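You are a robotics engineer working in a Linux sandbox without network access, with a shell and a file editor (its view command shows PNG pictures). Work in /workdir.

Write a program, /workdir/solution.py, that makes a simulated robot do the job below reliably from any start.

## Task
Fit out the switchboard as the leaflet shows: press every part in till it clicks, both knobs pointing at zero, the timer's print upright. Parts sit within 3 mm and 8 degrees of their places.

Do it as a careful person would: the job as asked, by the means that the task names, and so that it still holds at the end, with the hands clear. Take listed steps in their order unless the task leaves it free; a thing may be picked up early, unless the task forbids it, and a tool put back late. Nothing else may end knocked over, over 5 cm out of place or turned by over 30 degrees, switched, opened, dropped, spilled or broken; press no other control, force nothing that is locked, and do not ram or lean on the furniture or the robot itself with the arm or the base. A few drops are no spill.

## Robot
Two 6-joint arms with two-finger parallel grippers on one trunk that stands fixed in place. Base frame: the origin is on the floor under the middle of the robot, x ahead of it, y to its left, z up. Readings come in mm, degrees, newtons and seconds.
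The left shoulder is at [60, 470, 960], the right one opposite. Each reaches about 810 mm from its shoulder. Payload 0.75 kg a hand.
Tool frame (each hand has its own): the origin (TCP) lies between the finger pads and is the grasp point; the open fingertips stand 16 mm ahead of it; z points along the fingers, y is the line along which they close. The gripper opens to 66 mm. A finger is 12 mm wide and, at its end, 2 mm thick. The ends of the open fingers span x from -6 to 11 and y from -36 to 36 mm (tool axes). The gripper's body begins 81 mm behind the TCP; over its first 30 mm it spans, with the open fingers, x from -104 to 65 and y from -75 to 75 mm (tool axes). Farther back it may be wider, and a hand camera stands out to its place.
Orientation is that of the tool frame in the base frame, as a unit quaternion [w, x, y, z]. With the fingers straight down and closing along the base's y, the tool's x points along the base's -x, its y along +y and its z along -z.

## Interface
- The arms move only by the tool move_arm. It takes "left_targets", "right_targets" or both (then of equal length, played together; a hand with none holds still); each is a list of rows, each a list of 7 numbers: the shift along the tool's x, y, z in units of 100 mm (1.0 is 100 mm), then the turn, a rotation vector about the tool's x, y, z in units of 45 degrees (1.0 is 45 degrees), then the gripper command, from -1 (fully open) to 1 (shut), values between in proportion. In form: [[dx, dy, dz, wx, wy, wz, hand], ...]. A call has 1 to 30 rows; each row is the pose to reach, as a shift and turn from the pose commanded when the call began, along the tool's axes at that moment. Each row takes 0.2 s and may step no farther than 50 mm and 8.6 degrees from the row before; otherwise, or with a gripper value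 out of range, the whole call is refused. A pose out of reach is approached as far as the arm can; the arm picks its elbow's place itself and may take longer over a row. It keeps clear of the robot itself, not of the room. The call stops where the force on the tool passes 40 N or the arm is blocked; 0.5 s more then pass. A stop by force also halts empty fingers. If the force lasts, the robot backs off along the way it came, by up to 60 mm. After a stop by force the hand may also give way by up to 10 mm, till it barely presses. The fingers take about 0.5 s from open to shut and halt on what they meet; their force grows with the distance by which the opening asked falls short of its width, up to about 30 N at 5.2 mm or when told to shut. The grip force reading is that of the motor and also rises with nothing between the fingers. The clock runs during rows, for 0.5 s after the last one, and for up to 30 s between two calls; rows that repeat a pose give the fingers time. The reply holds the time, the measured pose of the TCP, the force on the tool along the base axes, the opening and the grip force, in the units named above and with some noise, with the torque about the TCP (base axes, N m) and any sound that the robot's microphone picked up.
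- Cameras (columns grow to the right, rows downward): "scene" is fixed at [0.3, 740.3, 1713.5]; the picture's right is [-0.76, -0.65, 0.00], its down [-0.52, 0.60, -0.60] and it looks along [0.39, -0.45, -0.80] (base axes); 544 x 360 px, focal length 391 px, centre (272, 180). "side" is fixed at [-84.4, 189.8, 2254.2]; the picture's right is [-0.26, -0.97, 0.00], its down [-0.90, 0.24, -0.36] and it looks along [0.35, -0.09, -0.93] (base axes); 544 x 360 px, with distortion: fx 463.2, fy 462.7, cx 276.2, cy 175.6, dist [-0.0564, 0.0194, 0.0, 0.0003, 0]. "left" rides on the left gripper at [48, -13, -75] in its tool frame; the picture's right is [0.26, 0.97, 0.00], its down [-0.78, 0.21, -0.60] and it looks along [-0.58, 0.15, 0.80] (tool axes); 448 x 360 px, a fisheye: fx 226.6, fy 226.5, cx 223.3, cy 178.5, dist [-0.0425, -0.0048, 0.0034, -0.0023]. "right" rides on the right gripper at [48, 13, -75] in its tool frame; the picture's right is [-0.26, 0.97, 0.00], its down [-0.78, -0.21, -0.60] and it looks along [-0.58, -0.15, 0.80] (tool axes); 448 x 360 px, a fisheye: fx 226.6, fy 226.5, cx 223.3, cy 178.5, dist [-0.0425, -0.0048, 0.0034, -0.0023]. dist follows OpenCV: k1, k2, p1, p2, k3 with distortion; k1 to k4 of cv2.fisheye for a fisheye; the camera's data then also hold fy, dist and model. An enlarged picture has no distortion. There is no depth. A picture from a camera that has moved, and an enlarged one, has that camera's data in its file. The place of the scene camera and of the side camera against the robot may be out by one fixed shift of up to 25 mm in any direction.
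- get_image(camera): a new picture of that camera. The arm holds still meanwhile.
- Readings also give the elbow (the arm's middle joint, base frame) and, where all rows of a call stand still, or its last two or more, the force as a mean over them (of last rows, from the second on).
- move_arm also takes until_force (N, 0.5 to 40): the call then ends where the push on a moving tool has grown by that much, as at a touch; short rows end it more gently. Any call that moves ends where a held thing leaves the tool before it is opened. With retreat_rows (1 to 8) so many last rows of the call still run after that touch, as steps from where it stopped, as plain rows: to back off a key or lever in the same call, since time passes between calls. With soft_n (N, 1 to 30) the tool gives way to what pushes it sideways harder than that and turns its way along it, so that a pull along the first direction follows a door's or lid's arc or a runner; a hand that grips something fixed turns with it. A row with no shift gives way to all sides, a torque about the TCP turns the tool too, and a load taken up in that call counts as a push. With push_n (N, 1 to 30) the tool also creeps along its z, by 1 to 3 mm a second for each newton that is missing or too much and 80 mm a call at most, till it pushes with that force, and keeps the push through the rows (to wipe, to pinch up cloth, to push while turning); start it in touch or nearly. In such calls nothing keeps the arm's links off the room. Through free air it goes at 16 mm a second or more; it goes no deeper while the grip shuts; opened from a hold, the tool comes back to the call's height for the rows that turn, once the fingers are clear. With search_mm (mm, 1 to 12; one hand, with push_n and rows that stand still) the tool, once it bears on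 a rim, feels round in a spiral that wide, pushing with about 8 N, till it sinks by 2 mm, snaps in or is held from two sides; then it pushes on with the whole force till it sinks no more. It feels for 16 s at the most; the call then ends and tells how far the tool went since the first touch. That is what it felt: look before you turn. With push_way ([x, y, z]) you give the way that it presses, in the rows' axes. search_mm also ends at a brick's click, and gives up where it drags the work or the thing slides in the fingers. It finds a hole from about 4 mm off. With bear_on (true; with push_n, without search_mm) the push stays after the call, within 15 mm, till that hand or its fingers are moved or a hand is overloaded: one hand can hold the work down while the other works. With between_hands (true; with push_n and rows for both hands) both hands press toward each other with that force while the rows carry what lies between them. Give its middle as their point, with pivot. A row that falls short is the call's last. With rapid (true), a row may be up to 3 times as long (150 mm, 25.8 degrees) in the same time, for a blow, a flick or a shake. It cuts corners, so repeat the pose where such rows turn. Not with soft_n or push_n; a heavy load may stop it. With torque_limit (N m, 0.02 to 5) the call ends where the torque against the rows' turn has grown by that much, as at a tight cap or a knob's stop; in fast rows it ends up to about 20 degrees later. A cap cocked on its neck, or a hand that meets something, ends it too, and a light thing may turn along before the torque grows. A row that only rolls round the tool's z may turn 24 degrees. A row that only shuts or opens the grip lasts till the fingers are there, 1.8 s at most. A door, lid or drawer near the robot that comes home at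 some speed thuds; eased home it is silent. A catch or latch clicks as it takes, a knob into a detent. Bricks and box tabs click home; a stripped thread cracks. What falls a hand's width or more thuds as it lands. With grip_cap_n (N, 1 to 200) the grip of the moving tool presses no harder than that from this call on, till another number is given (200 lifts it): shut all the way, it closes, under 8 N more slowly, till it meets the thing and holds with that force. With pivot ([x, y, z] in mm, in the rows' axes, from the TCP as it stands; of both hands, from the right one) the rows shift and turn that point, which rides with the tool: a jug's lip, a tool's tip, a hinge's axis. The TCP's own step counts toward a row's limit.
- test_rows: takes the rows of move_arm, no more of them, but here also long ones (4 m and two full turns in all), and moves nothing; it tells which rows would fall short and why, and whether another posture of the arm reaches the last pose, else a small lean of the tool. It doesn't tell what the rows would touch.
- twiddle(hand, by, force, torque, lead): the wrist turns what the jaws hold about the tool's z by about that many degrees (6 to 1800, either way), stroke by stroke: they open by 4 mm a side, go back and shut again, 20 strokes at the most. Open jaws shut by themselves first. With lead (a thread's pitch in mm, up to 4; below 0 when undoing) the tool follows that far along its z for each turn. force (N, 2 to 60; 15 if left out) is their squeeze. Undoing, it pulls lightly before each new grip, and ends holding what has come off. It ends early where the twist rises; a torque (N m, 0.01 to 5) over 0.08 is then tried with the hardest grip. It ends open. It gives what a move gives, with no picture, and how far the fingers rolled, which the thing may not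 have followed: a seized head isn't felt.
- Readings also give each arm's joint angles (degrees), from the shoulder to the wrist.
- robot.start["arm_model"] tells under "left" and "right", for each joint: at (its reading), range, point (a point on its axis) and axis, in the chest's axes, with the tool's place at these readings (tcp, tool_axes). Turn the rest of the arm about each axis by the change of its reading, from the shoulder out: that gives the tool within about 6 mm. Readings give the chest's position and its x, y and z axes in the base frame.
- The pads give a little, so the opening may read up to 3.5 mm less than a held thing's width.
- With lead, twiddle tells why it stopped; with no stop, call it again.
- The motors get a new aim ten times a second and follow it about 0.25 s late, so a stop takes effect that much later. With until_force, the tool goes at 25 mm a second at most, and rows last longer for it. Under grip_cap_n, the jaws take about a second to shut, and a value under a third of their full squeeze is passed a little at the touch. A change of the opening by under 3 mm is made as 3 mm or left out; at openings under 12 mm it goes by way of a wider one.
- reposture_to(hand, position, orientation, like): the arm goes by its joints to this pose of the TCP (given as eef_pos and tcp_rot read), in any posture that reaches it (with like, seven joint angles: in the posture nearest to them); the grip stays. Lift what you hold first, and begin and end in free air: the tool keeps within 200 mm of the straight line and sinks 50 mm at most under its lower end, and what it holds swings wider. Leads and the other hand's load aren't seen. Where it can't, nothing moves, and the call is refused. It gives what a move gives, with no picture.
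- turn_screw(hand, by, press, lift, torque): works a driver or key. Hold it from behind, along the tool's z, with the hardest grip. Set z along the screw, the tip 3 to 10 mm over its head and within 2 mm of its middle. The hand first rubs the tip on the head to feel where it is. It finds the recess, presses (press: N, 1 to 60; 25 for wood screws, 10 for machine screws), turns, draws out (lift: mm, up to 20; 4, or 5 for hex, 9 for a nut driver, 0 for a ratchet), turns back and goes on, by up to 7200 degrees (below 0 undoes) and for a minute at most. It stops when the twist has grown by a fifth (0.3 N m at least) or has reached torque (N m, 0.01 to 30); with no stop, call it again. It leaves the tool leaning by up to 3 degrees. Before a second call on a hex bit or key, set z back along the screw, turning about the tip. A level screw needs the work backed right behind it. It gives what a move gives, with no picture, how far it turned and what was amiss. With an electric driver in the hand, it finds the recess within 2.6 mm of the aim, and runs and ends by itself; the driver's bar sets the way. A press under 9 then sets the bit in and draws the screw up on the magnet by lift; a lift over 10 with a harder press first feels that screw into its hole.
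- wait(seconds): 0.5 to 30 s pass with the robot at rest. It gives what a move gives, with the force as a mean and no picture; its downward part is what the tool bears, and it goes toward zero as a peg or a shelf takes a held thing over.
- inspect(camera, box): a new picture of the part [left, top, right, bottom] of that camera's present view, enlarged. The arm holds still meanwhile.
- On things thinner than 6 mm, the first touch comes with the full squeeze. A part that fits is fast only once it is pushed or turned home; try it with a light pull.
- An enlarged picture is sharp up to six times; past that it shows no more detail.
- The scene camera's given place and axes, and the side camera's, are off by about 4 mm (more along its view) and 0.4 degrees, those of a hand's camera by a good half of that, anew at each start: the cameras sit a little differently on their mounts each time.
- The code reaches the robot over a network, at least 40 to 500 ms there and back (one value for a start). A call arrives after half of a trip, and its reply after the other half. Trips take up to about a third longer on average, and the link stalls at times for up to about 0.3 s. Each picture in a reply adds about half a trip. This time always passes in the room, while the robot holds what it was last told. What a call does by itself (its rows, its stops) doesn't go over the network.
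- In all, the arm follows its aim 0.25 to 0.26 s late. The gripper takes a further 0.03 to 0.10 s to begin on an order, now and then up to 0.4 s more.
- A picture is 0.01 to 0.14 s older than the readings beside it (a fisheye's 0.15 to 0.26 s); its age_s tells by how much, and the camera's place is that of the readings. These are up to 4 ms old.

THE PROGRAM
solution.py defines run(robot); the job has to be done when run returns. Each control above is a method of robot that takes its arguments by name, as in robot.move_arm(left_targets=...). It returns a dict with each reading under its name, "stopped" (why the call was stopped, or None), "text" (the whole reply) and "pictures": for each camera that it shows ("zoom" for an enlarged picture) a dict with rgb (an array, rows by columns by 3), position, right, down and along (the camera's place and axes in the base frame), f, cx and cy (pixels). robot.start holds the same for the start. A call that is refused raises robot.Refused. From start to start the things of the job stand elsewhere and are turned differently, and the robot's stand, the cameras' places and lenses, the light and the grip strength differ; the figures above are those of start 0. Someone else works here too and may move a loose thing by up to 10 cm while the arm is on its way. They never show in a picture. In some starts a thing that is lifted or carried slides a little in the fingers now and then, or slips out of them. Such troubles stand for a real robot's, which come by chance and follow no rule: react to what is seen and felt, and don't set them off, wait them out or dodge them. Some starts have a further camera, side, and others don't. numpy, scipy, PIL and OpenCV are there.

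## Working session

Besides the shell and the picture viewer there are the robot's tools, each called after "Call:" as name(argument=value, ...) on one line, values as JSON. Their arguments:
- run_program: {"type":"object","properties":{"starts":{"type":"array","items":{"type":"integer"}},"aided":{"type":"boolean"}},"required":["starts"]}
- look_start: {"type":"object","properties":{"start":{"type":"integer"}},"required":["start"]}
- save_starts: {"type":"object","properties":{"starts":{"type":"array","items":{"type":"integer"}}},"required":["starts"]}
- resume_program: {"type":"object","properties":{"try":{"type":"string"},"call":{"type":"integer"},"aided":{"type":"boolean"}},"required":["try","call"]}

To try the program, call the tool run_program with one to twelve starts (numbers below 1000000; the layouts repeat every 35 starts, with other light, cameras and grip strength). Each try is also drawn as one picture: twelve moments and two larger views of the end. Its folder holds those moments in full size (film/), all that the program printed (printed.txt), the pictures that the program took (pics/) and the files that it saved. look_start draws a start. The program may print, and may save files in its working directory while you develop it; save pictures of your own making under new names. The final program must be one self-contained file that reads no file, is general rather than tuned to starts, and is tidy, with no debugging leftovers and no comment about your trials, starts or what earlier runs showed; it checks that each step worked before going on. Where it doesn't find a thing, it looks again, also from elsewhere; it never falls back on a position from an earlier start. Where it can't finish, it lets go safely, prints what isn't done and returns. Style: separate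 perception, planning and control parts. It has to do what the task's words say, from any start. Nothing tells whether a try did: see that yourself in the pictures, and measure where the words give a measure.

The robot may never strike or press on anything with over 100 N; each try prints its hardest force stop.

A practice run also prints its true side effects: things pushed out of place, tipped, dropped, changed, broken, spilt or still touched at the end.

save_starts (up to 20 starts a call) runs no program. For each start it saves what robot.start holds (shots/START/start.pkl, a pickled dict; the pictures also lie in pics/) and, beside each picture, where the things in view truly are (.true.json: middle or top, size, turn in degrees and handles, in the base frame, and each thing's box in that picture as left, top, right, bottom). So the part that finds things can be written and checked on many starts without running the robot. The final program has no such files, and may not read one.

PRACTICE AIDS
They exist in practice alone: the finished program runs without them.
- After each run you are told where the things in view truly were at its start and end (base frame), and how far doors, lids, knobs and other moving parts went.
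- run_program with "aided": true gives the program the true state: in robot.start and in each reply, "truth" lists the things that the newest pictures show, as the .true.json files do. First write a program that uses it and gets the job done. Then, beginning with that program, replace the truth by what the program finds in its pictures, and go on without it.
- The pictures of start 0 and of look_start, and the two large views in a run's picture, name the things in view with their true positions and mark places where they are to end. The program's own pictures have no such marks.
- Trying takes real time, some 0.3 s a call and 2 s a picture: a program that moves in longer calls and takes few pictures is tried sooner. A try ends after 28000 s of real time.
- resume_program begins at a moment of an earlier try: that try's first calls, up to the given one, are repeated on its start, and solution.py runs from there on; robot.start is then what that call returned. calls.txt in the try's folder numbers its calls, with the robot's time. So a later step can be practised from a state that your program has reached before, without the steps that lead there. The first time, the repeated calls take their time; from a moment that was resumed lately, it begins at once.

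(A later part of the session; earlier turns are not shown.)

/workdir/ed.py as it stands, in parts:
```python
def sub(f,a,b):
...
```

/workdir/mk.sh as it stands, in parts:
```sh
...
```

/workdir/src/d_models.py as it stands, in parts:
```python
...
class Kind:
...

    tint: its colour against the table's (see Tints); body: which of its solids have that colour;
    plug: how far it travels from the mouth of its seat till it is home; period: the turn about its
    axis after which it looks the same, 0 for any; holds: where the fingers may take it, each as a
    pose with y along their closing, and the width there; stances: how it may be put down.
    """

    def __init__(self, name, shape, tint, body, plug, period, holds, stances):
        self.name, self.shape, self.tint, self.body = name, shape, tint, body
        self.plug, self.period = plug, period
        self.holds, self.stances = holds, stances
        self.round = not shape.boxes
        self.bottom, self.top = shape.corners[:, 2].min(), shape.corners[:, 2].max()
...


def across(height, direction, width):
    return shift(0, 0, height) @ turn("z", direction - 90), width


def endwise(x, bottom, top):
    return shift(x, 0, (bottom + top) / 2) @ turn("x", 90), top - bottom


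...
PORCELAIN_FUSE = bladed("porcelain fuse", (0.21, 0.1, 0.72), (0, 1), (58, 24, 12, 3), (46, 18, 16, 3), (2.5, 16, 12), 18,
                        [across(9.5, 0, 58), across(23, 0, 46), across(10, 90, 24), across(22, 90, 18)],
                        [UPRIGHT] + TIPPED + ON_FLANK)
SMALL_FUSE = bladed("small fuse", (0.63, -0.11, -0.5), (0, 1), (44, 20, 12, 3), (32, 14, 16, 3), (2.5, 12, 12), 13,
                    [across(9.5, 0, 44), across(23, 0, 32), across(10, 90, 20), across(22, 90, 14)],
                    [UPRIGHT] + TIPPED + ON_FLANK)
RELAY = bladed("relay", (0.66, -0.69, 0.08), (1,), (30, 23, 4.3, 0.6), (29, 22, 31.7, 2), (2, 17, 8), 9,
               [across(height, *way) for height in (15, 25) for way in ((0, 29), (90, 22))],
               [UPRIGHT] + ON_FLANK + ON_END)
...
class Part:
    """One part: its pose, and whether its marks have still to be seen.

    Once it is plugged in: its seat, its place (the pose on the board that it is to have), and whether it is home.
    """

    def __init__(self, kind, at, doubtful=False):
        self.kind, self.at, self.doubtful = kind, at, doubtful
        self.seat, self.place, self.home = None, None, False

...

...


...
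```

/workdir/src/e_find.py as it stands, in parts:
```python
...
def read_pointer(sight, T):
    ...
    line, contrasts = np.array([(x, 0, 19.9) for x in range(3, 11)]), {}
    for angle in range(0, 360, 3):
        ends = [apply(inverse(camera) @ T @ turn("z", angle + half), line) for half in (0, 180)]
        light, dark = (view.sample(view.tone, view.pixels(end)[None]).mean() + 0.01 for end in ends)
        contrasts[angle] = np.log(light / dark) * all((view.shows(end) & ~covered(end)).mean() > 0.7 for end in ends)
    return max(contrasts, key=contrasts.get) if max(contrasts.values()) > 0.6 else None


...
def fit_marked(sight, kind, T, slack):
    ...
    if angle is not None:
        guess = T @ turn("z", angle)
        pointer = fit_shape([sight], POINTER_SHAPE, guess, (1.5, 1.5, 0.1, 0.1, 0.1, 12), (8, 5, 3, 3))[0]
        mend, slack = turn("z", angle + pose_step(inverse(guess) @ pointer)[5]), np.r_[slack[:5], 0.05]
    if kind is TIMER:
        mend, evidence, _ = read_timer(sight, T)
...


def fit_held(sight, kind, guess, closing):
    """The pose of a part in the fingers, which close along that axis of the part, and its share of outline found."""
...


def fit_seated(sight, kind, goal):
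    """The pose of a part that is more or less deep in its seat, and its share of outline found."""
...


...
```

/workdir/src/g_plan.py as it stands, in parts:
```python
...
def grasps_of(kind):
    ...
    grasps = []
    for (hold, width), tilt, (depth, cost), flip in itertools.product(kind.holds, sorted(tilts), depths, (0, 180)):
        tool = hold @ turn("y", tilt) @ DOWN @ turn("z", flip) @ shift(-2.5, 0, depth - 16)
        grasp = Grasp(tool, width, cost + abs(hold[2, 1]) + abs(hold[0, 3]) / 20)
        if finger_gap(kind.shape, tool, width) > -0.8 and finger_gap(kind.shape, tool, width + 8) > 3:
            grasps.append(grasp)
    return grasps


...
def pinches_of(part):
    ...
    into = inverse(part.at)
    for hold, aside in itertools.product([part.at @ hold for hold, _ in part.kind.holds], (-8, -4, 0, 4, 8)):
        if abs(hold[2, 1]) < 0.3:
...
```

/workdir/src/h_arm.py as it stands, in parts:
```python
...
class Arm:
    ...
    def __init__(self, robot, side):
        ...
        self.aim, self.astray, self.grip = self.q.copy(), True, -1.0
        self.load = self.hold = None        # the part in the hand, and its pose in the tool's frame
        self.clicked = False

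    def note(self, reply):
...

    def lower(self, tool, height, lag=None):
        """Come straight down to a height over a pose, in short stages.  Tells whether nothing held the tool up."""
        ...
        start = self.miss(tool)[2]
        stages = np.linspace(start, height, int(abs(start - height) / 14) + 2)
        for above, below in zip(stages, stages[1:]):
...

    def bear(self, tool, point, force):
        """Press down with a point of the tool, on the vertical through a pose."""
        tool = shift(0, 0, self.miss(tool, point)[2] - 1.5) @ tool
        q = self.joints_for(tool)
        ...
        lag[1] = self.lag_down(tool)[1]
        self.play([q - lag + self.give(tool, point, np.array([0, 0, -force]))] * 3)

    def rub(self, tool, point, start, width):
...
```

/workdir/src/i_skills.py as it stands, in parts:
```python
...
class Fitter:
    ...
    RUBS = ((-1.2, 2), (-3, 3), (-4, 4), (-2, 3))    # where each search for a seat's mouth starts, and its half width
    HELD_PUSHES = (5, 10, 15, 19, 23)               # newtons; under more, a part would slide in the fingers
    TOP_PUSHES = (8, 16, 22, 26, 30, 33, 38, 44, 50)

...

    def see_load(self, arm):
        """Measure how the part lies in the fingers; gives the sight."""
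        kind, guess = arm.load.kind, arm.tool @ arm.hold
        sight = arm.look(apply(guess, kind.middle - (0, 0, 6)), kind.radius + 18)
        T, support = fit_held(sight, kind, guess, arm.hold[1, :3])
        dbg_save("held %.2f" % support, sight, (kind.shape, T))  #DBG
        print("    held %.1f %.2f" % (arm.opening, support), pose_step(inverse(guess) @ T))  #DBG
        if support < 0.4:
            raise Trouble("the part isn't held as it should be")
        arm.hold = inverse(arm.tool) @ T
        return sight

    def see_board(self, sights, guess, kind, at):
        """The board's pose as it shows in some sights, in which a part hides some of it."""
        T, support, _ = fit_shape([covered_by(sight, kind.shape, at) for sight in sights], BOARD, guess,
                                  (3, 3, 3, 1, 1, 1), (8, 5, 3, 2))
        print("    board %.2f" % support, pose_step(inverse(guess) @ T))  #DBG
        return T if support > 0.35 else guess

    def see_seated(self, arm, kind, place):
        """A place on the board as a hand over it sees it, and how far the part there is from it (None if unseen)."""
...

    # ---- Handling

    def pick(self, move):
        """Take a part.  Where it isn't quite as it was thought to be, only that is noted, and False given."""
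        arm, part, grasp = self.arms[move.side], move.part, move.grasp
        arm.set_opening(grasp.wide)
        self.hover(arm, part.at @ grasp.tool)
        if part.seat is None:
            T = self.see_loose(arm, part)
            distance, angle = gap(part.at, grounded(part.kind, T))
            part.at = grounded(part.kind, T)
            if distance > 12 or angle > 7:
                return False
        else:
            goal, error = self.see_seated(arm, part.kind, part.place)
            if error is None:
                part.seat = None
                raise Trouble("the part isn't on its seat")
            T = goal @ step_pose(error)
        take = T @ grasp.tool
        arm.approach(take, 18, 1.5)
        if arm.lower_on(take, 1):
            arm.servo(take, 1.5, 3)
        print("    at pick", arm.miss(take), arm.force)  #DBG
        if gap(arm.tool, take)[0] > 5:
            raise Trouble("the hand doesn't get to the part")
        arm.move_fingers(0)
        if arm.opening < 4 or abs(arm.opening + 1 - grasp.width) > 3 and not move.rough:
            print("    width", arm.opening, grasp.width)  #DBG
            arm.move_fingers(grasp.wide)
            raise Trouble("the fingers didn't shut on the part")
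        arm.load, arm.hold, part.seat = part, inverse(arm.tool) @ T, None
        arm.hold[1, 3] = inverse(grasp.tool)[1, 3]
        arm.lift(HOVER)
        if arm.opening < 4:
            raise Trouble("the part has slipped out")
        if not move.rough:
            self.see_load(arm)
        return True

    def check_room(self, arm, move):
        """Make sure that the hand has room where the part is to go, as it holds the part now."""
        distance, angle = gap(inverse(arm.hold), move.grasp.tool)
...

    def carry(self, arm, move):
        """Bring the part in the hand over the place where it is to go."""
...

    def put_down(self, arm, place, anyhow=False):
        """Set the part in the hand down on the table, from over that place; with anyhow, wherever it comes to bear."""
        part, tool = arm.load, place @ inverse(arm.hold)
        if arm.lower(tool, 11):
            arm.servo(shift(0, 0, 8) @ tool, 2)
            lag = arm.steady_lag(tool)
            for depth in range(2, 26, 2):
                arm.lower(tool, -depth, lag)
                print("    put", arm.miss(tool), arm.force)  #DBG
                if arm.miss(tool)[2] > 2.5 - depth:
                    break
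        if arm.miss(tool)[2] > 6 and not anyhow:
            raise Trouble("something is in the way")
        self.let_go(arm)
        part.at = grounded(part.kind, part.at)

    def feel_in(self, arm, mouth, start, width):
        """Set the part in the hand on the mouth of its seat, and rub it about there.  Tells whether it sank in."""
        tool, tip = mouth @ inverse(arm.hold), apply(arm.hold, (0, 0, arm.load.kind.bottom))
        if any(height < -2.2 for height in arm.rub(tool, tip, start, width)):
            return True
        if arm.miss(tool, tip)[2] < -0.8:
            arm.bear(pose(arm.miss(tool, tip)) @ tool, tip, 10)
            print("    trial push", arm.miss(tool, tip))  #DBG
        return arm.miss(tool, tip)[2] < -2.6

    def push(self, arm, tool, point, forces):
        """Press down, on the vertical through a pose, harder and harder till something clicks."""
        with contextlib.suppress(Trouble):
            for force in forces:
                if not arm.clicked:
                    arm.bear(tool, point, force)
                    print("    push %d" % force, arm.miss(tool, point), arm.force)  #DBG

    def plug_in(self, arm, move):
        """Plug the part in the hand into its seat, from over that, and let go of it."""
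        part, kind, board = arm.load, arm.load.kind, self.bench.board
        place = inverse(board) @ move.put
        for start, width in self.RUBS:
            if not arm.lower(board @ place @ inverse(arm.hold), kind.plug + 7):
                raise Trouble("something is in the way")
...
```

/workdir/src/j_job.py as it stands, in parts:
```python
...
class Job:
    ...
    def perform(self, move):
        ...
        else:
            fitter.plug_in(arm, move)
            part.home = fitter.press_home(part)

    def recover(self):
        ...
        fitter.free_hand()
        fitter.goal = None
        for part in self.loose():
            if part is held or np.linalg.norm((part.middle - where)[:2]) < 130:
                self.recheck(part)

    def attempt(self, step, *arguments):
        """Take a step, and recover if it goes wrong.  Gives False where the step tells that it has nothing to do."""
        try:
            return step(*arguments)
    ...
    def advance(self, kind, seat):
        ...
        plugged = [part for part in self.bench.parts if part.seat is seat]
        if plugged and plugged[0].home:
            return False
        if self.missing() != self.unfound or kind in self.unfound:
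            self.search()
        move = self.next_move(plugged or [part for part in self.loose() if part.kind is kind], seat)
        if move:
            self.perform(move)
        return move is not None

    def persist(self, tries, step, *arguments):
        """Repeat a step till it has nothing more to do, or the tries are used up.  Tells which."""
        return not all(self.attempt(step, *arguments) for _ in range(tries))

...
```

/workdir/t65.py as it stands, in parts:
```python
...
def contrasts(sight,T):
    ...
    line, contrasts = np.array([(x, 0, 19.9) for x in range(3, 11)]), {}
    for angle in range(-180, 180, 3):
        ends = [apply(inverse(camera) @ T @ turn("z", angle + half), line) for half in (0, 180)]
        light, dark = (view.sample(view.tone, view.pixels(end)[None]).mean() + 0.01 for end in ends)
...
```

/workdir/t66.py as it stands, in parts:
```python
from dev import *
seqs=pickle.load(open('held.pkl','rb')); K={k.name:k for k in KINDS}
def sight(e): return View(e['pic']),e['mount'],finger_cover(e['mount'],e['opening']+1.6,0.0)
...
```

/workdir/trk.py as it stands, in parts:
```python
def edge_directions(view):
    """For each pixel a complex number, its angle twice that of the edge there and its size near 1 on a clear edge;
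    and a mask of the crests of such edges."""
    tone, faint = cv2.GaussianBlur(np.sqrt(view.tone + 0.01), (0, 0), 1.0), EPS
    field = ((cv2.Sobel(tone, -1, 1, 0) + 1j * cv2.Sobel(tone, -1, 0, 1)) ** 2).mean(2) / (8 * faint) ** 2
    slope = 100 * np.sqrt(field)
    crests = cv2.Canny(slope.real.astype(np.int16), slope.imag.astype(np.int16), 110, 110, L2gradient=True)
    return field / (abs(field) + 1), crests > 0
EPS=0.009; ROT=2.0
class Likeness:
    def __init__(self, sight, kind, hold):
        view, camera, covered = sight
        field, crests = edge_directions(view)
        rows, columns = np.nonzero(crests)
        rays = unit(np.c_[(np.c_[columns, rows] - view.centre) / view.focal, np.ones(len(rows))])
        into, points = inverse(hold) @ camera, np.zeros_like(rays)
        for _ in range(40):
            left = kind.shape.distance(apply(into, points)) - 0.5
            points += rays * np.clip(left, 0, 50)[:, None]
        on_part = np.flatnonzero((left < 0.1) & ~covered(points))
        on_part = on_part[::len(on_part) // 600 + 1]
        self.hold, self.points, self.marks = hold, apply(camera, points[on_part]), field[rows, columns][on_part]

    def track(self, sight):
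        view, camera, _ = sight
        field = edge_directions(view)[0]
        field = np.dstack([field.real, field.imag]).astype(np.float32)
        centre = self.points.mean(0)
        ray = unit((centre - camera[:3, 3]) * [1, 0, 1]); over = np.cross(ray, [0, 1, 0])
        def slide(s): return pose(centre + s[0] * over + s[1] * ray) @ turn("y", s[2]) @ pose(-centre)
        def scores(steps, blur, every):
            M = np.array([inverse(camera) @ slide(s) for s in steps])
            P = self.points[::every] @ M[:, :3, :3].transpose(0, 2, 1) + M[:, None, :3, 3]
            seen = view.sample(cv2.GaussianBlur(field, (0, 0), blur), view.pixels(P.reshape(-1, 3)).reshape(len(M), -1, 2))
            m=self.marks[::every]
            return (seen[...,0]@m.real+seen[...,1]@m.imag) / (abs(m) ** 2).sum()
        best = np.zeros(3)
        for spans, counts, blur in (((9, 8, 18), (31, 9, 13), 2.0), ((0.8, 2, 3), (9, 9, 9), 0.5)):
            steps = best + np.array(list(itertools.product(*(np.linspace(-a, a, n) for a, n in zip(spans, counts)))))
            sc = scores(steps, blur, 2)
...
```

View /workdir/v/a.png

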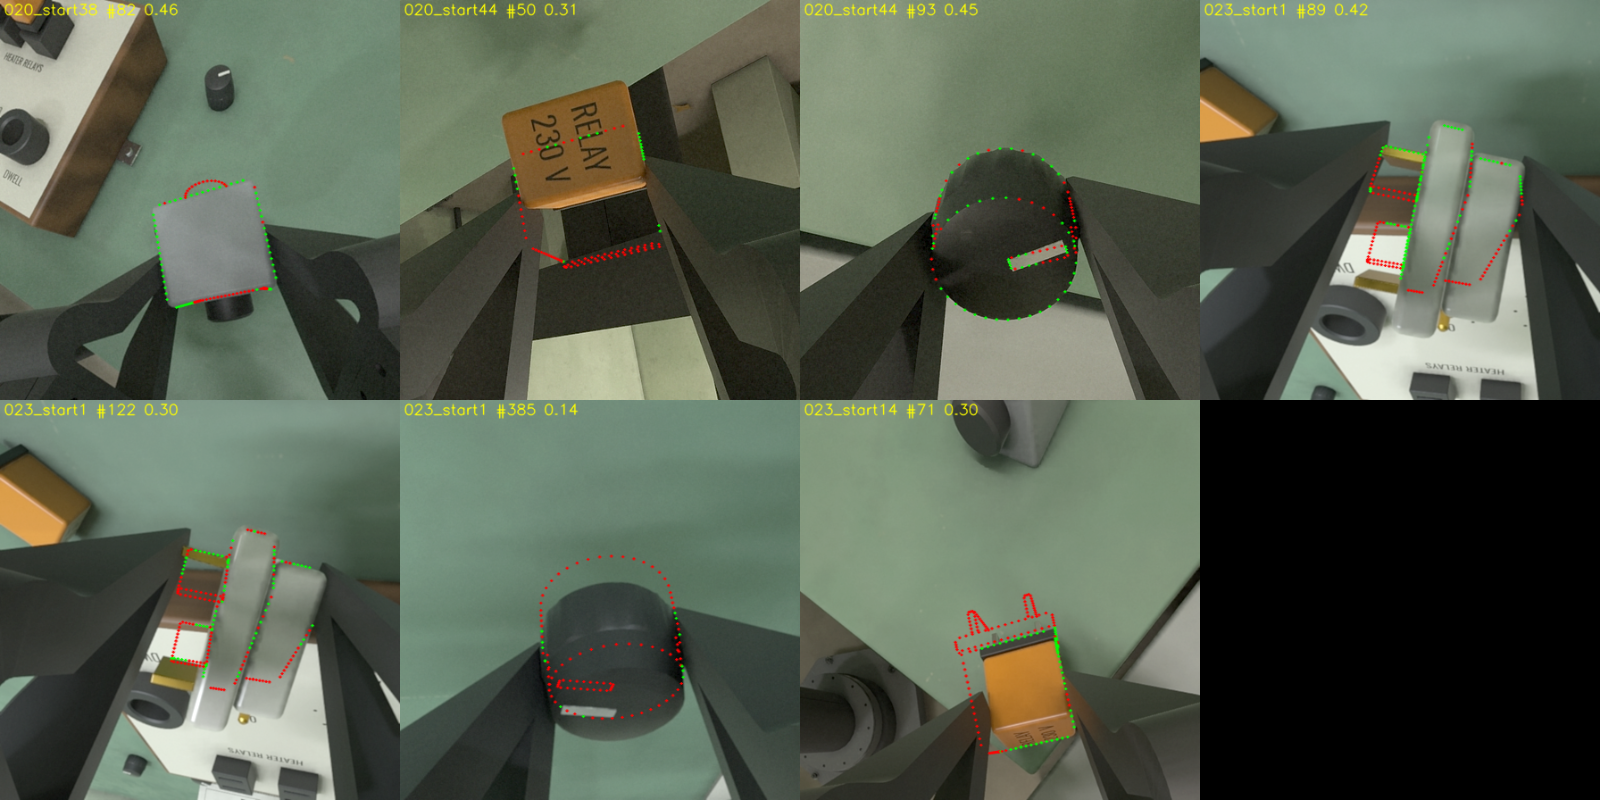

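```bash
cd /workdir; rm -rf src_bak3; cp -r src src_bak3; cat > edit1.py <<'EOF'
from ed import sub
# ---- models
sub('d','''    plug: how far it travels from the mouth of its seat till it is home; period: the turn about its
    axis after which it looks the same, 0 for any; holds: where the fingers may take it, each as a
    pose with y along their closing, and the width there; stances: how it may be put down.
    """

    def __init__(self, name, shape, tint, body, plug, period, holds, stances):
        self.name, self.shape, self.tint, self.body = name, shape, tint, body
        self.plug, self.period = plug, period
''','''    plug: how far it travels from the mouth of its seat till it is home; period: the turn about its
    axis after which it looks the same, 0 for any; holds: where the fingers may take it, each as a
    pose with y along their closing, the width there and how poor a hold it is; stances: how it may
    be put down.  entry: how far a light push takes it at the least, once it has found its seat.
    """

    def __init__(self, name, shape, tint, body, plug, period, holds, stances):
        self.name, self.shape, self.tint, self.body = name, shape, tint, body
        self.plug, self.entry, self.period = plug, 5.0 if plug > 8 else 2.3, period
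''')
sub('d','''def across(height, direction, width):
    return shift(0, 0, height) @ turn("z", direction - 90), width


def endwise(x, bottom, top):
    return shift(x, 0, (bottom + top) / 2) @ turn("x", 90), top - bottom
''','''def across(height, direction, width, cost=0.0):
    return shift(0, 0, height) @ turn("z", direction - 90), width, cost


def endwise(x, bottom, top):
    return shift(x, 0, (bottom + top) / 2) @ turn("x", 90), top - bottom, 1 + abs(x) / 10
''')
sub('d','[across(9.5, 0, 58), across(23, 0, 46), across(10, 90, 24), across(22, 90, 18)]','[across(9.5, 0, 58), across(23, 0, 46, 1.2), across(10, 90, 24), across(22, 90, 18, 0.3)]')
sub('d','[across(9.5, 0, 44), across(23, 0, 32), across(10, 90, 20), across(22, 90, 14)]','[across(9.5, 0, 44), across(23, 0, 32, 1.2), across(10, 90, 20), across(22, 90, 14, 0.3)]')
sub('d','[across(height, *way) for height in (15, 25) for way in ((0, 29), (90, 22))]','[across(15, 0, 29), across(25, 0, 29, 0.7), across(15, 90, 22), across(25, 90, 22, 0.2)]')
sub('d','''    """One part: its pose, and whether its marks have still to be seen.

    Once it is plugged in: its seat, its place (the pose on the board that it is to have), and whether it is home.
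    """
''','''    """One part: its pose, and whether it has to be put down and looked at anew before it is fitted.

    Once it is plugged in: its seat, its place (the pose on the board that it is to have), whether it
    has been heard to click, and whether it is known to be home.
    """
''')
sub('d','self.seat, self.place, self.home = None, None, False','self.seat, self.place, self.clicked, self.home = None, None, False, False')
# ---- planning
sub('g','''    for (hold, width), tilt, (depth, cost), flip in itertools.product(kind.holds, sorted(tilts), depths, (0, 180)):
        tool = hold @ turn("y", tilt) @ DOWN @ turn("z", flip) @ shift(-2.5, 0, depth - 16)
        grasp = Grasp(tool, width, cost + abs(hold[2, 1]) + abs(hold[0, 3]) / 20)
        if finger_gap(kind.shape, tool, width) > -0.8 and finger_gap(kind.shape, tool, width + 8) > 3:
            grasps.append(grasp)
''','''    for (hold, width, cost), tilt, (depth, extra), flip in itertools.product(kind.holds, sorted(tilts), depths, (0, 180)):
        tool = hold @ turn("y", tilt) @ DOWN @ turn("z", flip) @ shift(-2.5, 0, depth - 16)
        if finger_gap(kind.shape, tool, width) > -0.8 and finger_gap(kind.shape, tool, width + 8) > 3:
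            grasps.append(Grasp(tool, width, cost + extra))
''')
sub('g','[part.at @ hold for hold, _ in part.kind.holds]','[part.at @ hold[0] for hold in part.kind.holds]')
# ---- perception
sub('e','''    return max(contrasts, key=contrasts.get) if max(contrasts.values()) > 0.6 else None
''','''    angle = max(contrasts, key=lambda angle: contrasts[angle] + 0.3 * (abs(angle) < 22))
    if contrasts[angle] < 0.6:
        return None
    guess = T @ turn("z", angle)
    pointer = fit_shape([sight], POINTER_SHAPE, guess, (1.5, 1.5, 0.1, 0.1, 0.1, 12), (8, 5, 3, 3))[0]
    return angle + pose_step(inverse(guess) @ pointer)[5]
''')
sub('e','for angle in range(0, 360, 3):\n        ends','for angle in range(-180, 180, 3):\n        ends')
sub('e','''        guess = T @ turn("z", angle)
        pointer = fit_shape([sight], POINTER_SHAPE, guess, (1.5, 1.5, 0.1, 0.1, 0.1, 12), (8, 5, 3, 3))[0]
        mend, slack = turn("z", angle + pose_step(inverse(guess) @ pointer)[5]), np.r_[slack[:5], 0.05]
''','''        mend, slack = turn("z", angle), np.r_[slack[:5], 0.05]
''')
s=open('src/e_find.py').read()
a=s.index('def fit_held'); b=s.index('def fit_seated')
s=s[:a]+'''def edge_directions(view):
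    """For each pixel a vector, its angle twice that of the edge there and its length near 1 on a clear edge;
    and a mask of the crests of such edges."""
    tone = cv2.GaussianBlur(np.sqrt(view.tone + 0.01), (0, 0), 1.0) / 0.07
    field = ((cv2.Sobel(tone, -1, 1, 0) + 1j * cv2.Sobel(tone, -1, 0, 1)) ** 2).mean(2)
    slope = 100 * np.sqrt(field)
    crests = cv2.Canny(slope.real.astype(np.int16), slope.imag.astype(np.int16), 110, 110, L2gradient=True)
    field /= abs(field) + 1
    return np.dstack([field.real, field.imag]).astype(np.float32), crests > 0


class Likeness:
    """How a part looks when the fingers have just shut on it, to tell later how it has slid between them.

    Sights and poses are given in the tool's frame.
    """

    def __init__(self, sight, kind, guess):
        view, camera, covered = sight
        closing = abs(guess[1, :3])
        self.hold, self.support, _ = fit_shape([sight], kind.shape, guess, np.r_[2 - closing, 1 + 0.3 * closing],
                                               (12, 8, 5, 3))
        field, crests = edge_directions(view)
        rows, columns = np.nonzero(crests)
        rays = unit(np.c_[(np.c_[columns, rows] - view.centre) / view.focal, np.ones(len(rows))])
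        into, points = inverse(self.hold) @ camera, np.zeros_like(rays)
        for _ in range(40):
            left = kind.shape.distance(apply(into, points)) - 0.5
            points += rays * np.clip(left, 0, 50)[:, None]
        on_part = np.flatnonzero((left < 0.1) & ~covered(points))
        on_part = on_part[::len(on_part) // 600 + 1]
        self.points, self.marks = apply(camera, points[on_part]), field[rows, columns][on_part]
        self.support *= len(on_part) > 30

    def track(self, sight):
        """The part's pose in a later sight, and how alike the two then are, from 0 to 1."""
        view, camera, _ = sight
        field, centre = edge_directions(view)[0], self.points.mean(0)
        ray = unit((centre - camera[:3, 3]) * [1, 0, 1])
        over = np.cross(ray, [0, 1, 0])

        def slide(step):
            return pose(centre + step[0] * over + step[1] * ray) @ turn("y", step[2]) @ pose(-centre)

        def scores(steps, blur, every):
            seen_at, marks = inverse(camera) @ np.array([slide(step) for step in steps]), self.marks[::every]
            points = self.points[::every] @ seen_at[:, :3, :3].transpose(0, 2, 1) + seen_at[:, None, :3, 3]
            pixels = view.pixels(points.reshape(-1, 3)).reshape(len(steps), -1, 2)
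            return (view.sample(cv2.GaussianBlur(field, (0, 0), blur), pixels) * marks).sum((1, 2)) / (marks ** 2).sum()

        best = np.zeros(3)
        for spans, counts, blur, every in (((18, 12, 21), (61, 11, 15), 2.0, 3), ((0.8, 2, 3), (9, 9, 9), 0.5, 2)):
            steps = best + list(itertools.product(*map(np.linspace, np.negative(spans), spans, counts)))
            best = steps[np.argmax(scores(steps, blur, every) - 0.004 * np.linalg.norm(steps * [1, 1, 2], axis=1))]
        unmoved, moved = scores([np.zeros(3), best], 0.5, 1)
        return (slide(best) @ self.hold, moved) if moved > unmoved + 0.03 else (self.hold, unmoved)


'''+s[b:]
open('src/e_find.py','w').write(s)
EOF
python edit1.py; cat > t63.py <<'EOF'
from dev import *
import time
seqs=pickle.load(open('held.pkl','rb')); K={k.name:k for k in KINDS}
def sight(e): return View(e['pic']),e['mount'],finger_cover(e['mount'],e['opening']+1.6,0.0)
res=[]; big=[]; t0=time.time()
for s in seqs[int(sys.argv[1])::2]:
    k=K[s['kind']]; f=s['pics'][0]
    L=Likeness(sight(f),k,f['hold'])
    for e in s['pics'][1:]:
        Hn,s1=L.track(sight(e)); res.append(s1)
        b=pose_step(inverse(L.hold)@Hn)
        if np.linalg.norm(b)>3 or s1<.5: big.append('%s %s w%d #%d %.2f %s'%(s['run'].replace('start',''),k.name[:4],s['width'],e['n'],s1,b.round(1)))
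        if e['D'] is not None: break
print(len(res),(time.time()-t0)/len(res),np.percentile(res,(0,2,10,50))); print('\n'.join(big))
EOF
(python t63.py 0 > a1.txt &  python t63.py 1 > a2.txt; wait); cat a1.txt a2.txt
```

```text
209 0.48665885605880516 [0.47 0.55 0.62 0.72]
020_39 smal w44 #39 0.61 [ 0.1 -0.8  2.8 -3.   0.1  0.1]
020_39 smal w44 #40 0.47 [ 0.1  1.   3.7 -1.5  0.   0. ]
022_5 smal w44 #30 0.49 [0. 0. 0. 0. 0. 0.]
023_14 rela w29 #65 0.73 [-0.   3.4 -3.5  5.2  0.1  0. ]
023_14 rela w29 #66 0.73 [-0.   2.6 -3.6  3.7  0.   0. ]
023_15 porc w46 #35 0.59 [ 0.   1.8 -0.5  3.  -0.   0. ]
217 0.4817318334008142 [0.48 0.56 0.63 0.74]
020_40 rela w29 #44 0.79 [-0.  27.4  0.6 24.   0.   0. ]
020_41 rela w29 #48 0.85 [ 0.   2.3  0.4  3.7 -0.  -0.1]
020_41 rela w29 #49 0.80 [ 0.1  6.   2.1 12.  -0.1 -0.2]
020_44 rela w29 #44 0.59 [ 0.1 -0.6 -3.  -3.  -0.1 -0.1]
020_44 knob w27 #91 0.71 [-0.4 -0.1 -4.1  0.   0.   0. ]
022_14 rela w29 #53 0.70 [ 0.   3.   0.2  3.7 -0.   0. ]
023_7 porc w46 #34 0.48 [0. 0. 0. 0. 0. 0.]
023_8 porc w46 #19 0.53 [-0.   1.2 -3.3  2.2  0.   0. ]
023_8 porc w46 #20 0.53 [-0.   1.  -3.4  1.5  0.   0. ]
023_8 smal w32 #35 0.81 [-0.   2.  -0.5  3.7  0.   0. ]
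```

```bash
cd /workdir; cat > edit2.py <<'EOF'
from ed import sub
sub('d','''    Once it is plugged in: its seat, its place (the pose on the board that it is to have), whether it
    has been heard to click, and whether it is known to be home.
''','''    Once it is plugged in: its seat, and whether it is known to be home.
''')
sub('d','self.seat, self.place, self.clicked, self.home = None, None, False, False','self.seat, self.home = None, False')
# ---- arm
sub('h','''        self.load = self.hold = None        # the part in the hand, and its pose in the tool's frame
''','''        self.load = self.hold = None        # the part in the hand, and its pose in the tool's frame
        self.likeness = None                # how it looked when it was taken
''')
sub('h','def lower(self, tool, height, lag=None):','def lower(self, tool, height, lag=None, stage=14):')
sub('h','int(abs(start - height) / 14) + 2','int(abs(start - height) / stage) + 2')
sub('h','''    def bear(self, tool, point, force):
        """Press down with a point of the tool, on the vertical through a pose."""
''','''    def bear(self, tool, point, force, stir=0.0):
        """Press down with a point of the tool, on the vertical through a pose.

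        With stir it is first pushed sideways all round with that force, so that it slips down any slope.
        """
''')
sub('h','''        self.play([q - lag + self.give(tool, point, np.array([0, 0, -force]))] * 3)
''','''        forces = [apply(turn("z", angle), (stir, 0, -force)) for angle in range(0, 720, 60) if stir]
        self.play([q - lag + self.give(tool, point, np.array(f)) for f in forces + [(0, 0, -force)] * 3])
''')
# ---- skills
sub('i','''    HELD_PUSHES = (5, 10, 15, 19, 23)               # newtons; under more, a part would slide in the fingers
''','''    TRIAL_PUSHES = ((5, 0), (9, 0), (5, 4), (9, 0), (5, 5), (9, 0))     # newtons, down and sideways
    HELD_PUSHES = (12, 16, 20, 23)      # under more, a part would slide in the fingers
''')
s=open('src/i_skills.py').read()
def put(a,b,new):
    global s
    i=s.index(a); j=s.index(b) if b else len(s); s=s[:i]+new+s[j:]
put('    def see_load','    def see_board','''    def see_load(self, arm):
        """Measure how the part lies in the fingers; gives the sight."""
        kind, mount, before = arm.load.kind, self.calibration.mount(arm.side), arm.hold
        sight = arm.look(apply(arm.tool @ arm.hold, kind.middle - (0, 0, 6)), kind.radius + 18)
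        in_hand = (sight[0], mount, finger_cover(mount, arm.opening + 1.6, 0))
        if arm.likeness is None:
            arm.likeness = Likeness(in_hand, kind, arm.hold)
            arm.hold, support = arm.likeness.hold, arm.likeness.support
        else:
            arm.hold, support = arm.likeness.track(in_hand)
        if kind is KNOB:
            arm.hold = arm.hold @ turn("z", read_pointer(in_hand, arm.hold) or 0)
        dbg_save("held %.2f" % support, sight, (kind.shape, arm.tool @ arm.hold))  #DBG
        print("    held %.1f %.2f" % (arm.opening, support), pose_step(inverse(before) @ arm.hold))  #DBG
        if support < 0.35:
            raise Trouble("the part isn't held as it should be")
        return sight

''')
put('    def see_seated','    # ---- Handling','''    def see_seated(self, arm, part):
        """A plugged part's seat as a hand over it sees it, and how far the part is from home (None if unseen)."""
        board, kind = self.bench.board, part.kind
        sights = [arm.look(), arm.look(apply(board @ part.seat, kind.middle), kind.radius + 20)]
        goal = self.see_board(sights, board, kind, board @ part.seat) @ part.seat
        T, support = fit_seated(sights[1], kind, goal)
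        dbg_save("seat %.2f" % support, sights[1], (kind.shape, T), (BOARD, goal @ inverse(part.seat)))  #DBG
        error = pose_step(inverse(goal) @ T)
        print("    seat %.2f" % support, error)  #DBG
        return goal, error if support > 0.45 and np.linalg.norm(error[:2]) < 4 else None

''')
put('    def pick(','    def carry(','''    def pick(self, move):
        """Take a part.  Where it isn't quite as it was thought to be, only that is noted, and False given."""
        arm, part, grasp = self.arms[move.side], move.part, move.grasp
        arm.set_opening(grasp.wide)
        self.hover(arm, part.at @ grasp.tool)
        if part.seat is None:
            T = self.see_loose(arm, part)
            distance, angle = gap(part.at, grounded(part.kind, T))
            part.at = grounded(part.kind, T)
            if distance > 12 or angle > 7:
                return False
        else:
            goal, error = self.see_seated(arm, part)
            T = shift(0, 0, part.kind.plug / 2 if error is None else error[2]) @ goal
        take = T @ grasp.tool
        arm.approach(take, 18, 1.5)
        if arm.lower_on(take, 1):
            arm.servo(take, 1.5, 3)
        print("    at pick", arm.miss(take), arm.force)  #DBG
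        if gap(arm.tool, take)[0] > 5:
            raise Trouble("the hand doesn't get to the part")
        self.grip(arm, move, T)
        arm.lift(HOVER)
        if arm.opening < 4:
            raise Trouble("the part has slipped out")
        if not move.rough:
            self.see_load(arm)
        return True

    def grip(self, arm, move, at):
        """Shut the fingers on a part that is in that pose; they open again unless they have it as planned."""
        part, grasp = move.part, move.grasp
        arm.move_fingers(0)
        arm.load, arm.hold, arm.likeness = part, inverse(arm.tool) @ at, None
        arm.hold[1, 3] = inverse(grasp.tool)[1, 3]
        try:
            print("    width", arm.opening, grasp.width)  #DBG
            if abs(arm.opening + 1 - grasp.width) > (6 if move.rough else 3):
                raise Trouble("the fingers didn't shut on the part")
            if not move.rough:
                self.see_load(arm)
        except Trouble:
            arm.load = None
            arm.move_fingers(grasp.wide)
            raise
        finally:
            part.seat = None

    def check_room(self, arm, move):
        """Make sure that the part is still well in the fingers, and that the hand has room where it is to go."""
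        distance, angle = gap(inverse(arm.hold), move.grasp.tool)
        if distance > 3.5 or angle > 5:
            print("    off plan %.1f %.1f" % (distance, angle))  #DBG
            cost = self.planner.put_costs(arm, [shift(0, 0, 1.5) @ move.put], self.terrain(arm.load))[0]
            if distance > 8 or angle > 16 or np.isinf(cost):
                raise Trouble("the part lies wrongly in the fingers")

''')
put('    def put_down(',None,'''    def put_down(self, arm, place, anyhow=False):
        """Set the part in the hand down on the table, from over that place; with anyhow, wherever it comes to bear."""
        part, tool = arm.load, place @ inverse(arm.hold)
        if arm.lower(tool, 11, stage=7 if anyhow else 14):
            arm.servo(shift(0, 0, 8) @ tool, 2)
            lag = arm.steady_lag(tool)
            for depth in range(2, 26, 2):
                arm.lower(tool, -depth, lag)
                print("    put", arm.miss(tool), arm.force)  #DBG
                if arm.miss(tool)[2] > 2.5 - depth:
                    break
        if arm.miss(tool)[2] > 6 and not anyhow:
            raise Trouble("something is in the way")
        self.let_go(arm)
        part.at = grounded(part.kind, part.at)

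    def feel_in(self, arm, goal, start, width):
        """Set the part in the hand on the mouth of its seat, and rub it about there.  Tells whether it sank in."""
        kind = arm.load.kind
        tool, tip = shift(0, 0, kind.plug) @ goal @ inverse(arm.hold), apply(arm.hold, (0, 0, kind.bottom))
        top = 0.0
        for height in arm.rub(tool, tip, start, width):
            top = np.clip(height, top, 1.5)
            if height < -2.2:
                break
        for force, stir in self.TRIAL_PUSHES:
            felt = arm.miss(tool, tip)
            if felt[2] > top - 0.9 or np.linalg.norm(felt[:2]) > 7:
                break
            arm.bear(pose(felt) @ tool, tip, force, stir)
            print("    trial %d/%d" % (force, stir), arm.miss(tool, tip), arm.force)  #DBG
            if arm.clicked or arm.miss(tool, tip)[2] < top - kind.entry:
                return True
        return False

    def stands_in(self, arm, goal):
        """Whether the part in the hand has truly sunk into its seat, and not just turned in the fingers."""
        self.see_load(arm)
        kind, error = arm.load.kind, pose_step(inverse(goal) @ arm.tool @ arm.hold)
        print("    stands", error)  #DBG
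        return error[2] < kind.plug - kind.entry + 1.6 and np.linalg.norm(error[3:5]) < 8

    def push(self, arm, tool, point, forces):
        """Press down toward a pose, harder and harder, till something clicks or the tool is well past that."""
        with contextlib.suppress(Trouble):
            for force in forces:
                if not arm.clicked and arm.miss(tool, point)[2] > -4:
                    arm.bear(tool, point, force)
                    print("    push %d" % force, arm.miss(tool, point), arm.force)  #DBG

    def plug_in(self, arm, move):
        """Plug the part in the hand into its seat, from over that, and let go of it."""
        part, kind, board = arm.load, arm.load.kind, self.bench.board
        place = inverse(board) @ move.put
        for start, width in self.RUBS:
            if not arm.lower(board @ place @ inverse(arm.hold), kind.plug + 7):
                raise Trouble("something is in the way")
            sights = [self.see_load(arm), arm.look()]
            self.check_room(arm, move)
            board = self.see_board(sights, board, kind, arm.tool @ arm.hold)
            goal, arm.clicked = board @ place, False
            if self.feel_in(arm, goal, start, width) and (arm.clicked or self.stands_in(arm, goal)):
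                tool, origin = goal @ inverse(arm.hold), arm.hold[:3, 3]
                self.push(arm, pose(arm.miss(tool, origin) * [1, 1, 0]) @ tool, origin, self.HELD_PUSHES)
                part.seat = move.seat
                self.let_go(arm)
                self.judge(arm, part)
                return
            arm.lift(22)
        raise Trouble("the part doesn't go in")

    def judge(self, arm, part):
        """Note whether a part that a hand has just left is home: it has clicked, and any marks point the right way."""
        part.at = self.bench.board @ part.seat
        if part.kind.period == 360:
            error = self.see_seated(arm, part)[1]
            part.doubtful = error is not None and abs(error[5]) > 6
        part.home = arm.clicked and not part.doubtful

    def press_home(self, part):
        """Press on top of a part that is plugged in.  If it doesn't get home so, it has to come out again."""
        goal = self.bench.board @ part.seat
        press = self.planner.presses(apply(goal, (0, 0, part.kind.top)), self.terrain(part))
        if press is None:
            part.doubtful = True
            return
        arm, tool = press
        print("  press", arm.side, tool[:3, 2])  #DBG
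        arm.set_opening(FULL_OPENING)
        self.hover(arm, tool)
        seen, error = self.see_seated(arm, part)
        tool, proud = seen @ inverse(goal) @ tool, part.kind.plug / 2 if error is None else max(error[2], 0)
        arm.move_fingers(0)
        arm.clicked = False
        if arm.lower(tool, proud + 8):
            arm.servo(shift(0, 0, proud + 5) @ tool, 1.2)
            arm.lower_on(tool, proud - 2)
            self.push(arm, tool, (2.5, 0, 16), self.TOP_PUSHES)
        arm.set_opening(0)
        arm.lift(HOVER)
        arm.move_fingers(FULL_OPENING)
        self.judge(arm, part)
        part.doubtful = not part.home

    def free_hand(self):
        """Lift the working hand clear, and set down whatever it still holds; what is stuck fast is left where it is."""
        arm = self.busy
        last_place = arm.load and arm.tool @ arm.hold
        if arm.load and arm.load.seat is not None:
            self.let_go(arm)
        try:
            arm.lift(30)
        except Trouble:
            if arm.load and arm.opening > 1.5:
                self.let_go(arm)
        if arm.load and arm.opening <= 1.5:
            arm.load.at, arm.load = last_place, None
        if arm.load:
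            place = self.planner.way_out(arm, self.terrain(arm.load))
            if place is None:
                raise Trouble("no place to put the part")
            self.hover(arm, place @ inverse(arm.hold))
            self.put_down(arm, place, anyhow=True)
''')
s=s.replace("        arm.set_opening(0)\n","")
open('src/i_skills.py','w').write(s)
# ---- job
sub('j','''            fitter.plug_in(arm, move)
            part.home = fitter.press_home(part)
''','''            fitter.plug_in(arm, move)
''')
sub('j','''        fitter.goal = None
        for part in self.loose():
''','''        fitter.goal = None
        for kind, seat in self.open_seats():
            goal = self.bench.board @ seat
            if held and held.kind is kind and np.linalg.norm((held.at - goal)[:2, 3]) < 8:
                held.seat, held.at = seat, goal
                held.doubtful |= fitter.see_seated(arm, held)[1] is None
        for part in self.loose():
''')
sub('j','''        if plugged and plugged[0].home:
            return False
        if self.missing() != self.unfound or kind in self.unfound:
            self.search()
        move = self.next_move(plugged or [part for part in self.loose() if part.kind is kind], seat)
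        if move:
            self.perform(move)
''','''        if plugged and plugged[0].home:
            return False
        if plugged and not plugged[0].doubtful:
            self.fitter.press_home(plugged[0])
            return True
        if self.missing() != self.unfound or kind in self.unfound:
            self.search()
        move = self.next_move(plugged or [part for part in self.loose() if part.kind is kind], seat)
        if move:
            move.rough |= bool(plugged)
            self.perform(move)
''')
EOF
python edit2.py; cat > exp8.py <<'EOF'
_feel=Fitter.feel_in; _rng=np.random.default_rng(1); _tested=set()
def feel(self,arm,goal,start,width):
    kind=arm.load.kind
    if id(arm.load) not in _tested:
        _tested.add(id(arm.load))
        for t in range(7 if kind.round else 4):
            a=_rng.uniform(0,6.28); r=(1.8 if t else 0); off=np.array([r*np.cos(a),r*np.sin(a),0])
            print('  TRIAL',kind.name,off)
            ok=_feel(self,arm,pose(off)@goal,-1.2,2); print('  RESULT',ok,ok and not arm.clicked and self.stands_in(arm,goal))
            if arm.clicked: return True
            arm.lift(22)
            arm.lower(goal@inverse(arm.hold),kind.plug+7); self.see_load(arm)
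    return _feel(self,arm,goal,start,width)
Fitter.feel_in=feel
def do(self):
    self.persist(2,self.get_bearings)
    for i in (0,2,3,6,7,8): self.persist(6,self.advance,*SEATS[i])
Job.do=do
EOF
./mk.sh exp8.py
```

```text
(no output)
```

Call:
run_program(starts=[14,15], aided=true)

```text
start 14: the program ran to its end; ended at 2200 s after 1505 calls; force stops 5, the hardest at 43 N; side effects: none; picture: runs/024_start14/film.png
truly, at the start (base frame, mm): porcelain fuse middle [411.0, -93.0, 752.0], turned 26.0 degrees; porcelain fuse middle [400.0, 97.0, 752.0], turned 169.0 degrees; small fuse middle [655.0, 150.0, 750.0], turned 30.0 degrees; relay middle [438.0, -330.0, 751.0], turned 51.0 degrees; relay middle [530.0, -303.0, 753.0], turned -139.0 degrees; timer middle [492.0, -446.0, 762.0], turned -170.0 degrees; red lamp lens middle [468.0, 164.0, 750.0], turned 48.0 degrees; yellow lamp lens middle [444.0, 247.0, 750.0], turned 161.0 degrees; green lamp lens middle [412.0, 16.0, 750.0], turned 33.0 degrees; heat knob middle [659.0, -424.0, 750.0], turned 91.0 degrees; heat knob middle [632.0, -349.0, 750.0], turned -1.0 degrees
truly, at the end (base frame, mm): porcelain fuse middle [411.0, -93.0, 752.0], turned 26.0 degrees; porcelain fuse middle [610.0, 30.0, 802.0], turned -90.0 degrees; small fuse middle [405.0, -221.0, 760.0], turned -50.0 degrees; relay middle [610.0, -144.0, 809.0], turned -90.0 degrees; relay middle [530.0, -303.0, 753.0], turned -139.0 degrees; timer middle [492.0, -446.0, 762.0], turned -170.0 degrees; red lamp lens middle [461.0, 137.0, 752.0], turned 30.0 degrees; yellow lamp lens middle [505.0, -18.0, 795.0], turned 44.0 degrees; green lamp lens middle [505.0, -66.0, 795.0], turned 62.0 degrees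; heat knob middle [659.0, -424.0, 750.0], turned 91.0 degrees; heat knob middle [632.0, -349.0, 750.0], turned -1.0 degrees; switchboard leaflet middle [853.0, 24.0, 873.0], turned -97.0 degrees

start 15: the program ran to its end; ended at 2399 s after 1245 calls; force stops 2, the hardest at 40 N; side effects: none; picture: runs/024_start15/film.png
truly, at the start (base frame, mm): porcelain fuse middle [553.0, 146.0, 752.0], turned 102.0 degrees; porcelain fuse middle [645.0, 52.0, 752.0], turned -2.0 degrees; small fuse middle [440.0, 77.0, 750.0], turned -177.0 degrees; relay middle [351.0, -241.0, 751.0], turned -84.0 degrees; relay middle [506.0, -435.0, 751.0], turned 63.0 degrees; timer middle [420.0, -541.0, 762.0], turned 18.0 degrees; red lamp lens middle [594.0, 241.0, 750.0], turned -146.0 degrees; yellow lamp lens middle [330.0, -78.0, 750.0], turned -106.0 degrees; green lamp lens middle [343.0, 91.0, 750.0], turned -145.0 degrees; heat knob middle [607.0, -403.0, 750.0], turned -143.0 degrees; heat knob middle [676.0, -403.0, 750.0], turned -60.0 degrees
truly, at the end (base frame, mm): porcelain fuse middle [561.0, -26.0, 809.0], turned -90.0 degrees; porcelain fuse middle [652.0, 54.0, 753.0], turned -13.0 degrees; small fuse middle [560.0, -140.0, 802.0], turned -90.0 degrees; relay middle [351.0, -241.0, 751.0], turned -84.0 degrees; relay middle [560.0, -195.0, 808.0], turned -89.0 degrees; timer middle [420.0, -541.0, 762.0], turned 18.0 degrees; red lamp lens middle [455.0, -20.0, 795.0], turned 150.0 degrees; yellow lamp lens middle [455.0, -68.0, 795.0], turned -32.0 degrees; green lamp lens middle [455.0, -116.0, 795.0], turned 141.0 degrees; heat knob middle [607.0, -403.0, 750.0], turned -143.0 degrees; heat knob middle [676.0,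 -403.0, 750.0], turned -60.0 degrees; switchboard leaflet middle [810.0, -144.0, 873.0], turned -89.0 degrees
truly, parts that move: light switch rocker turns from -7 (shut) to 7 (open) degrees: 7 at the start, 7 to 7 on the way, 7 at the end
```

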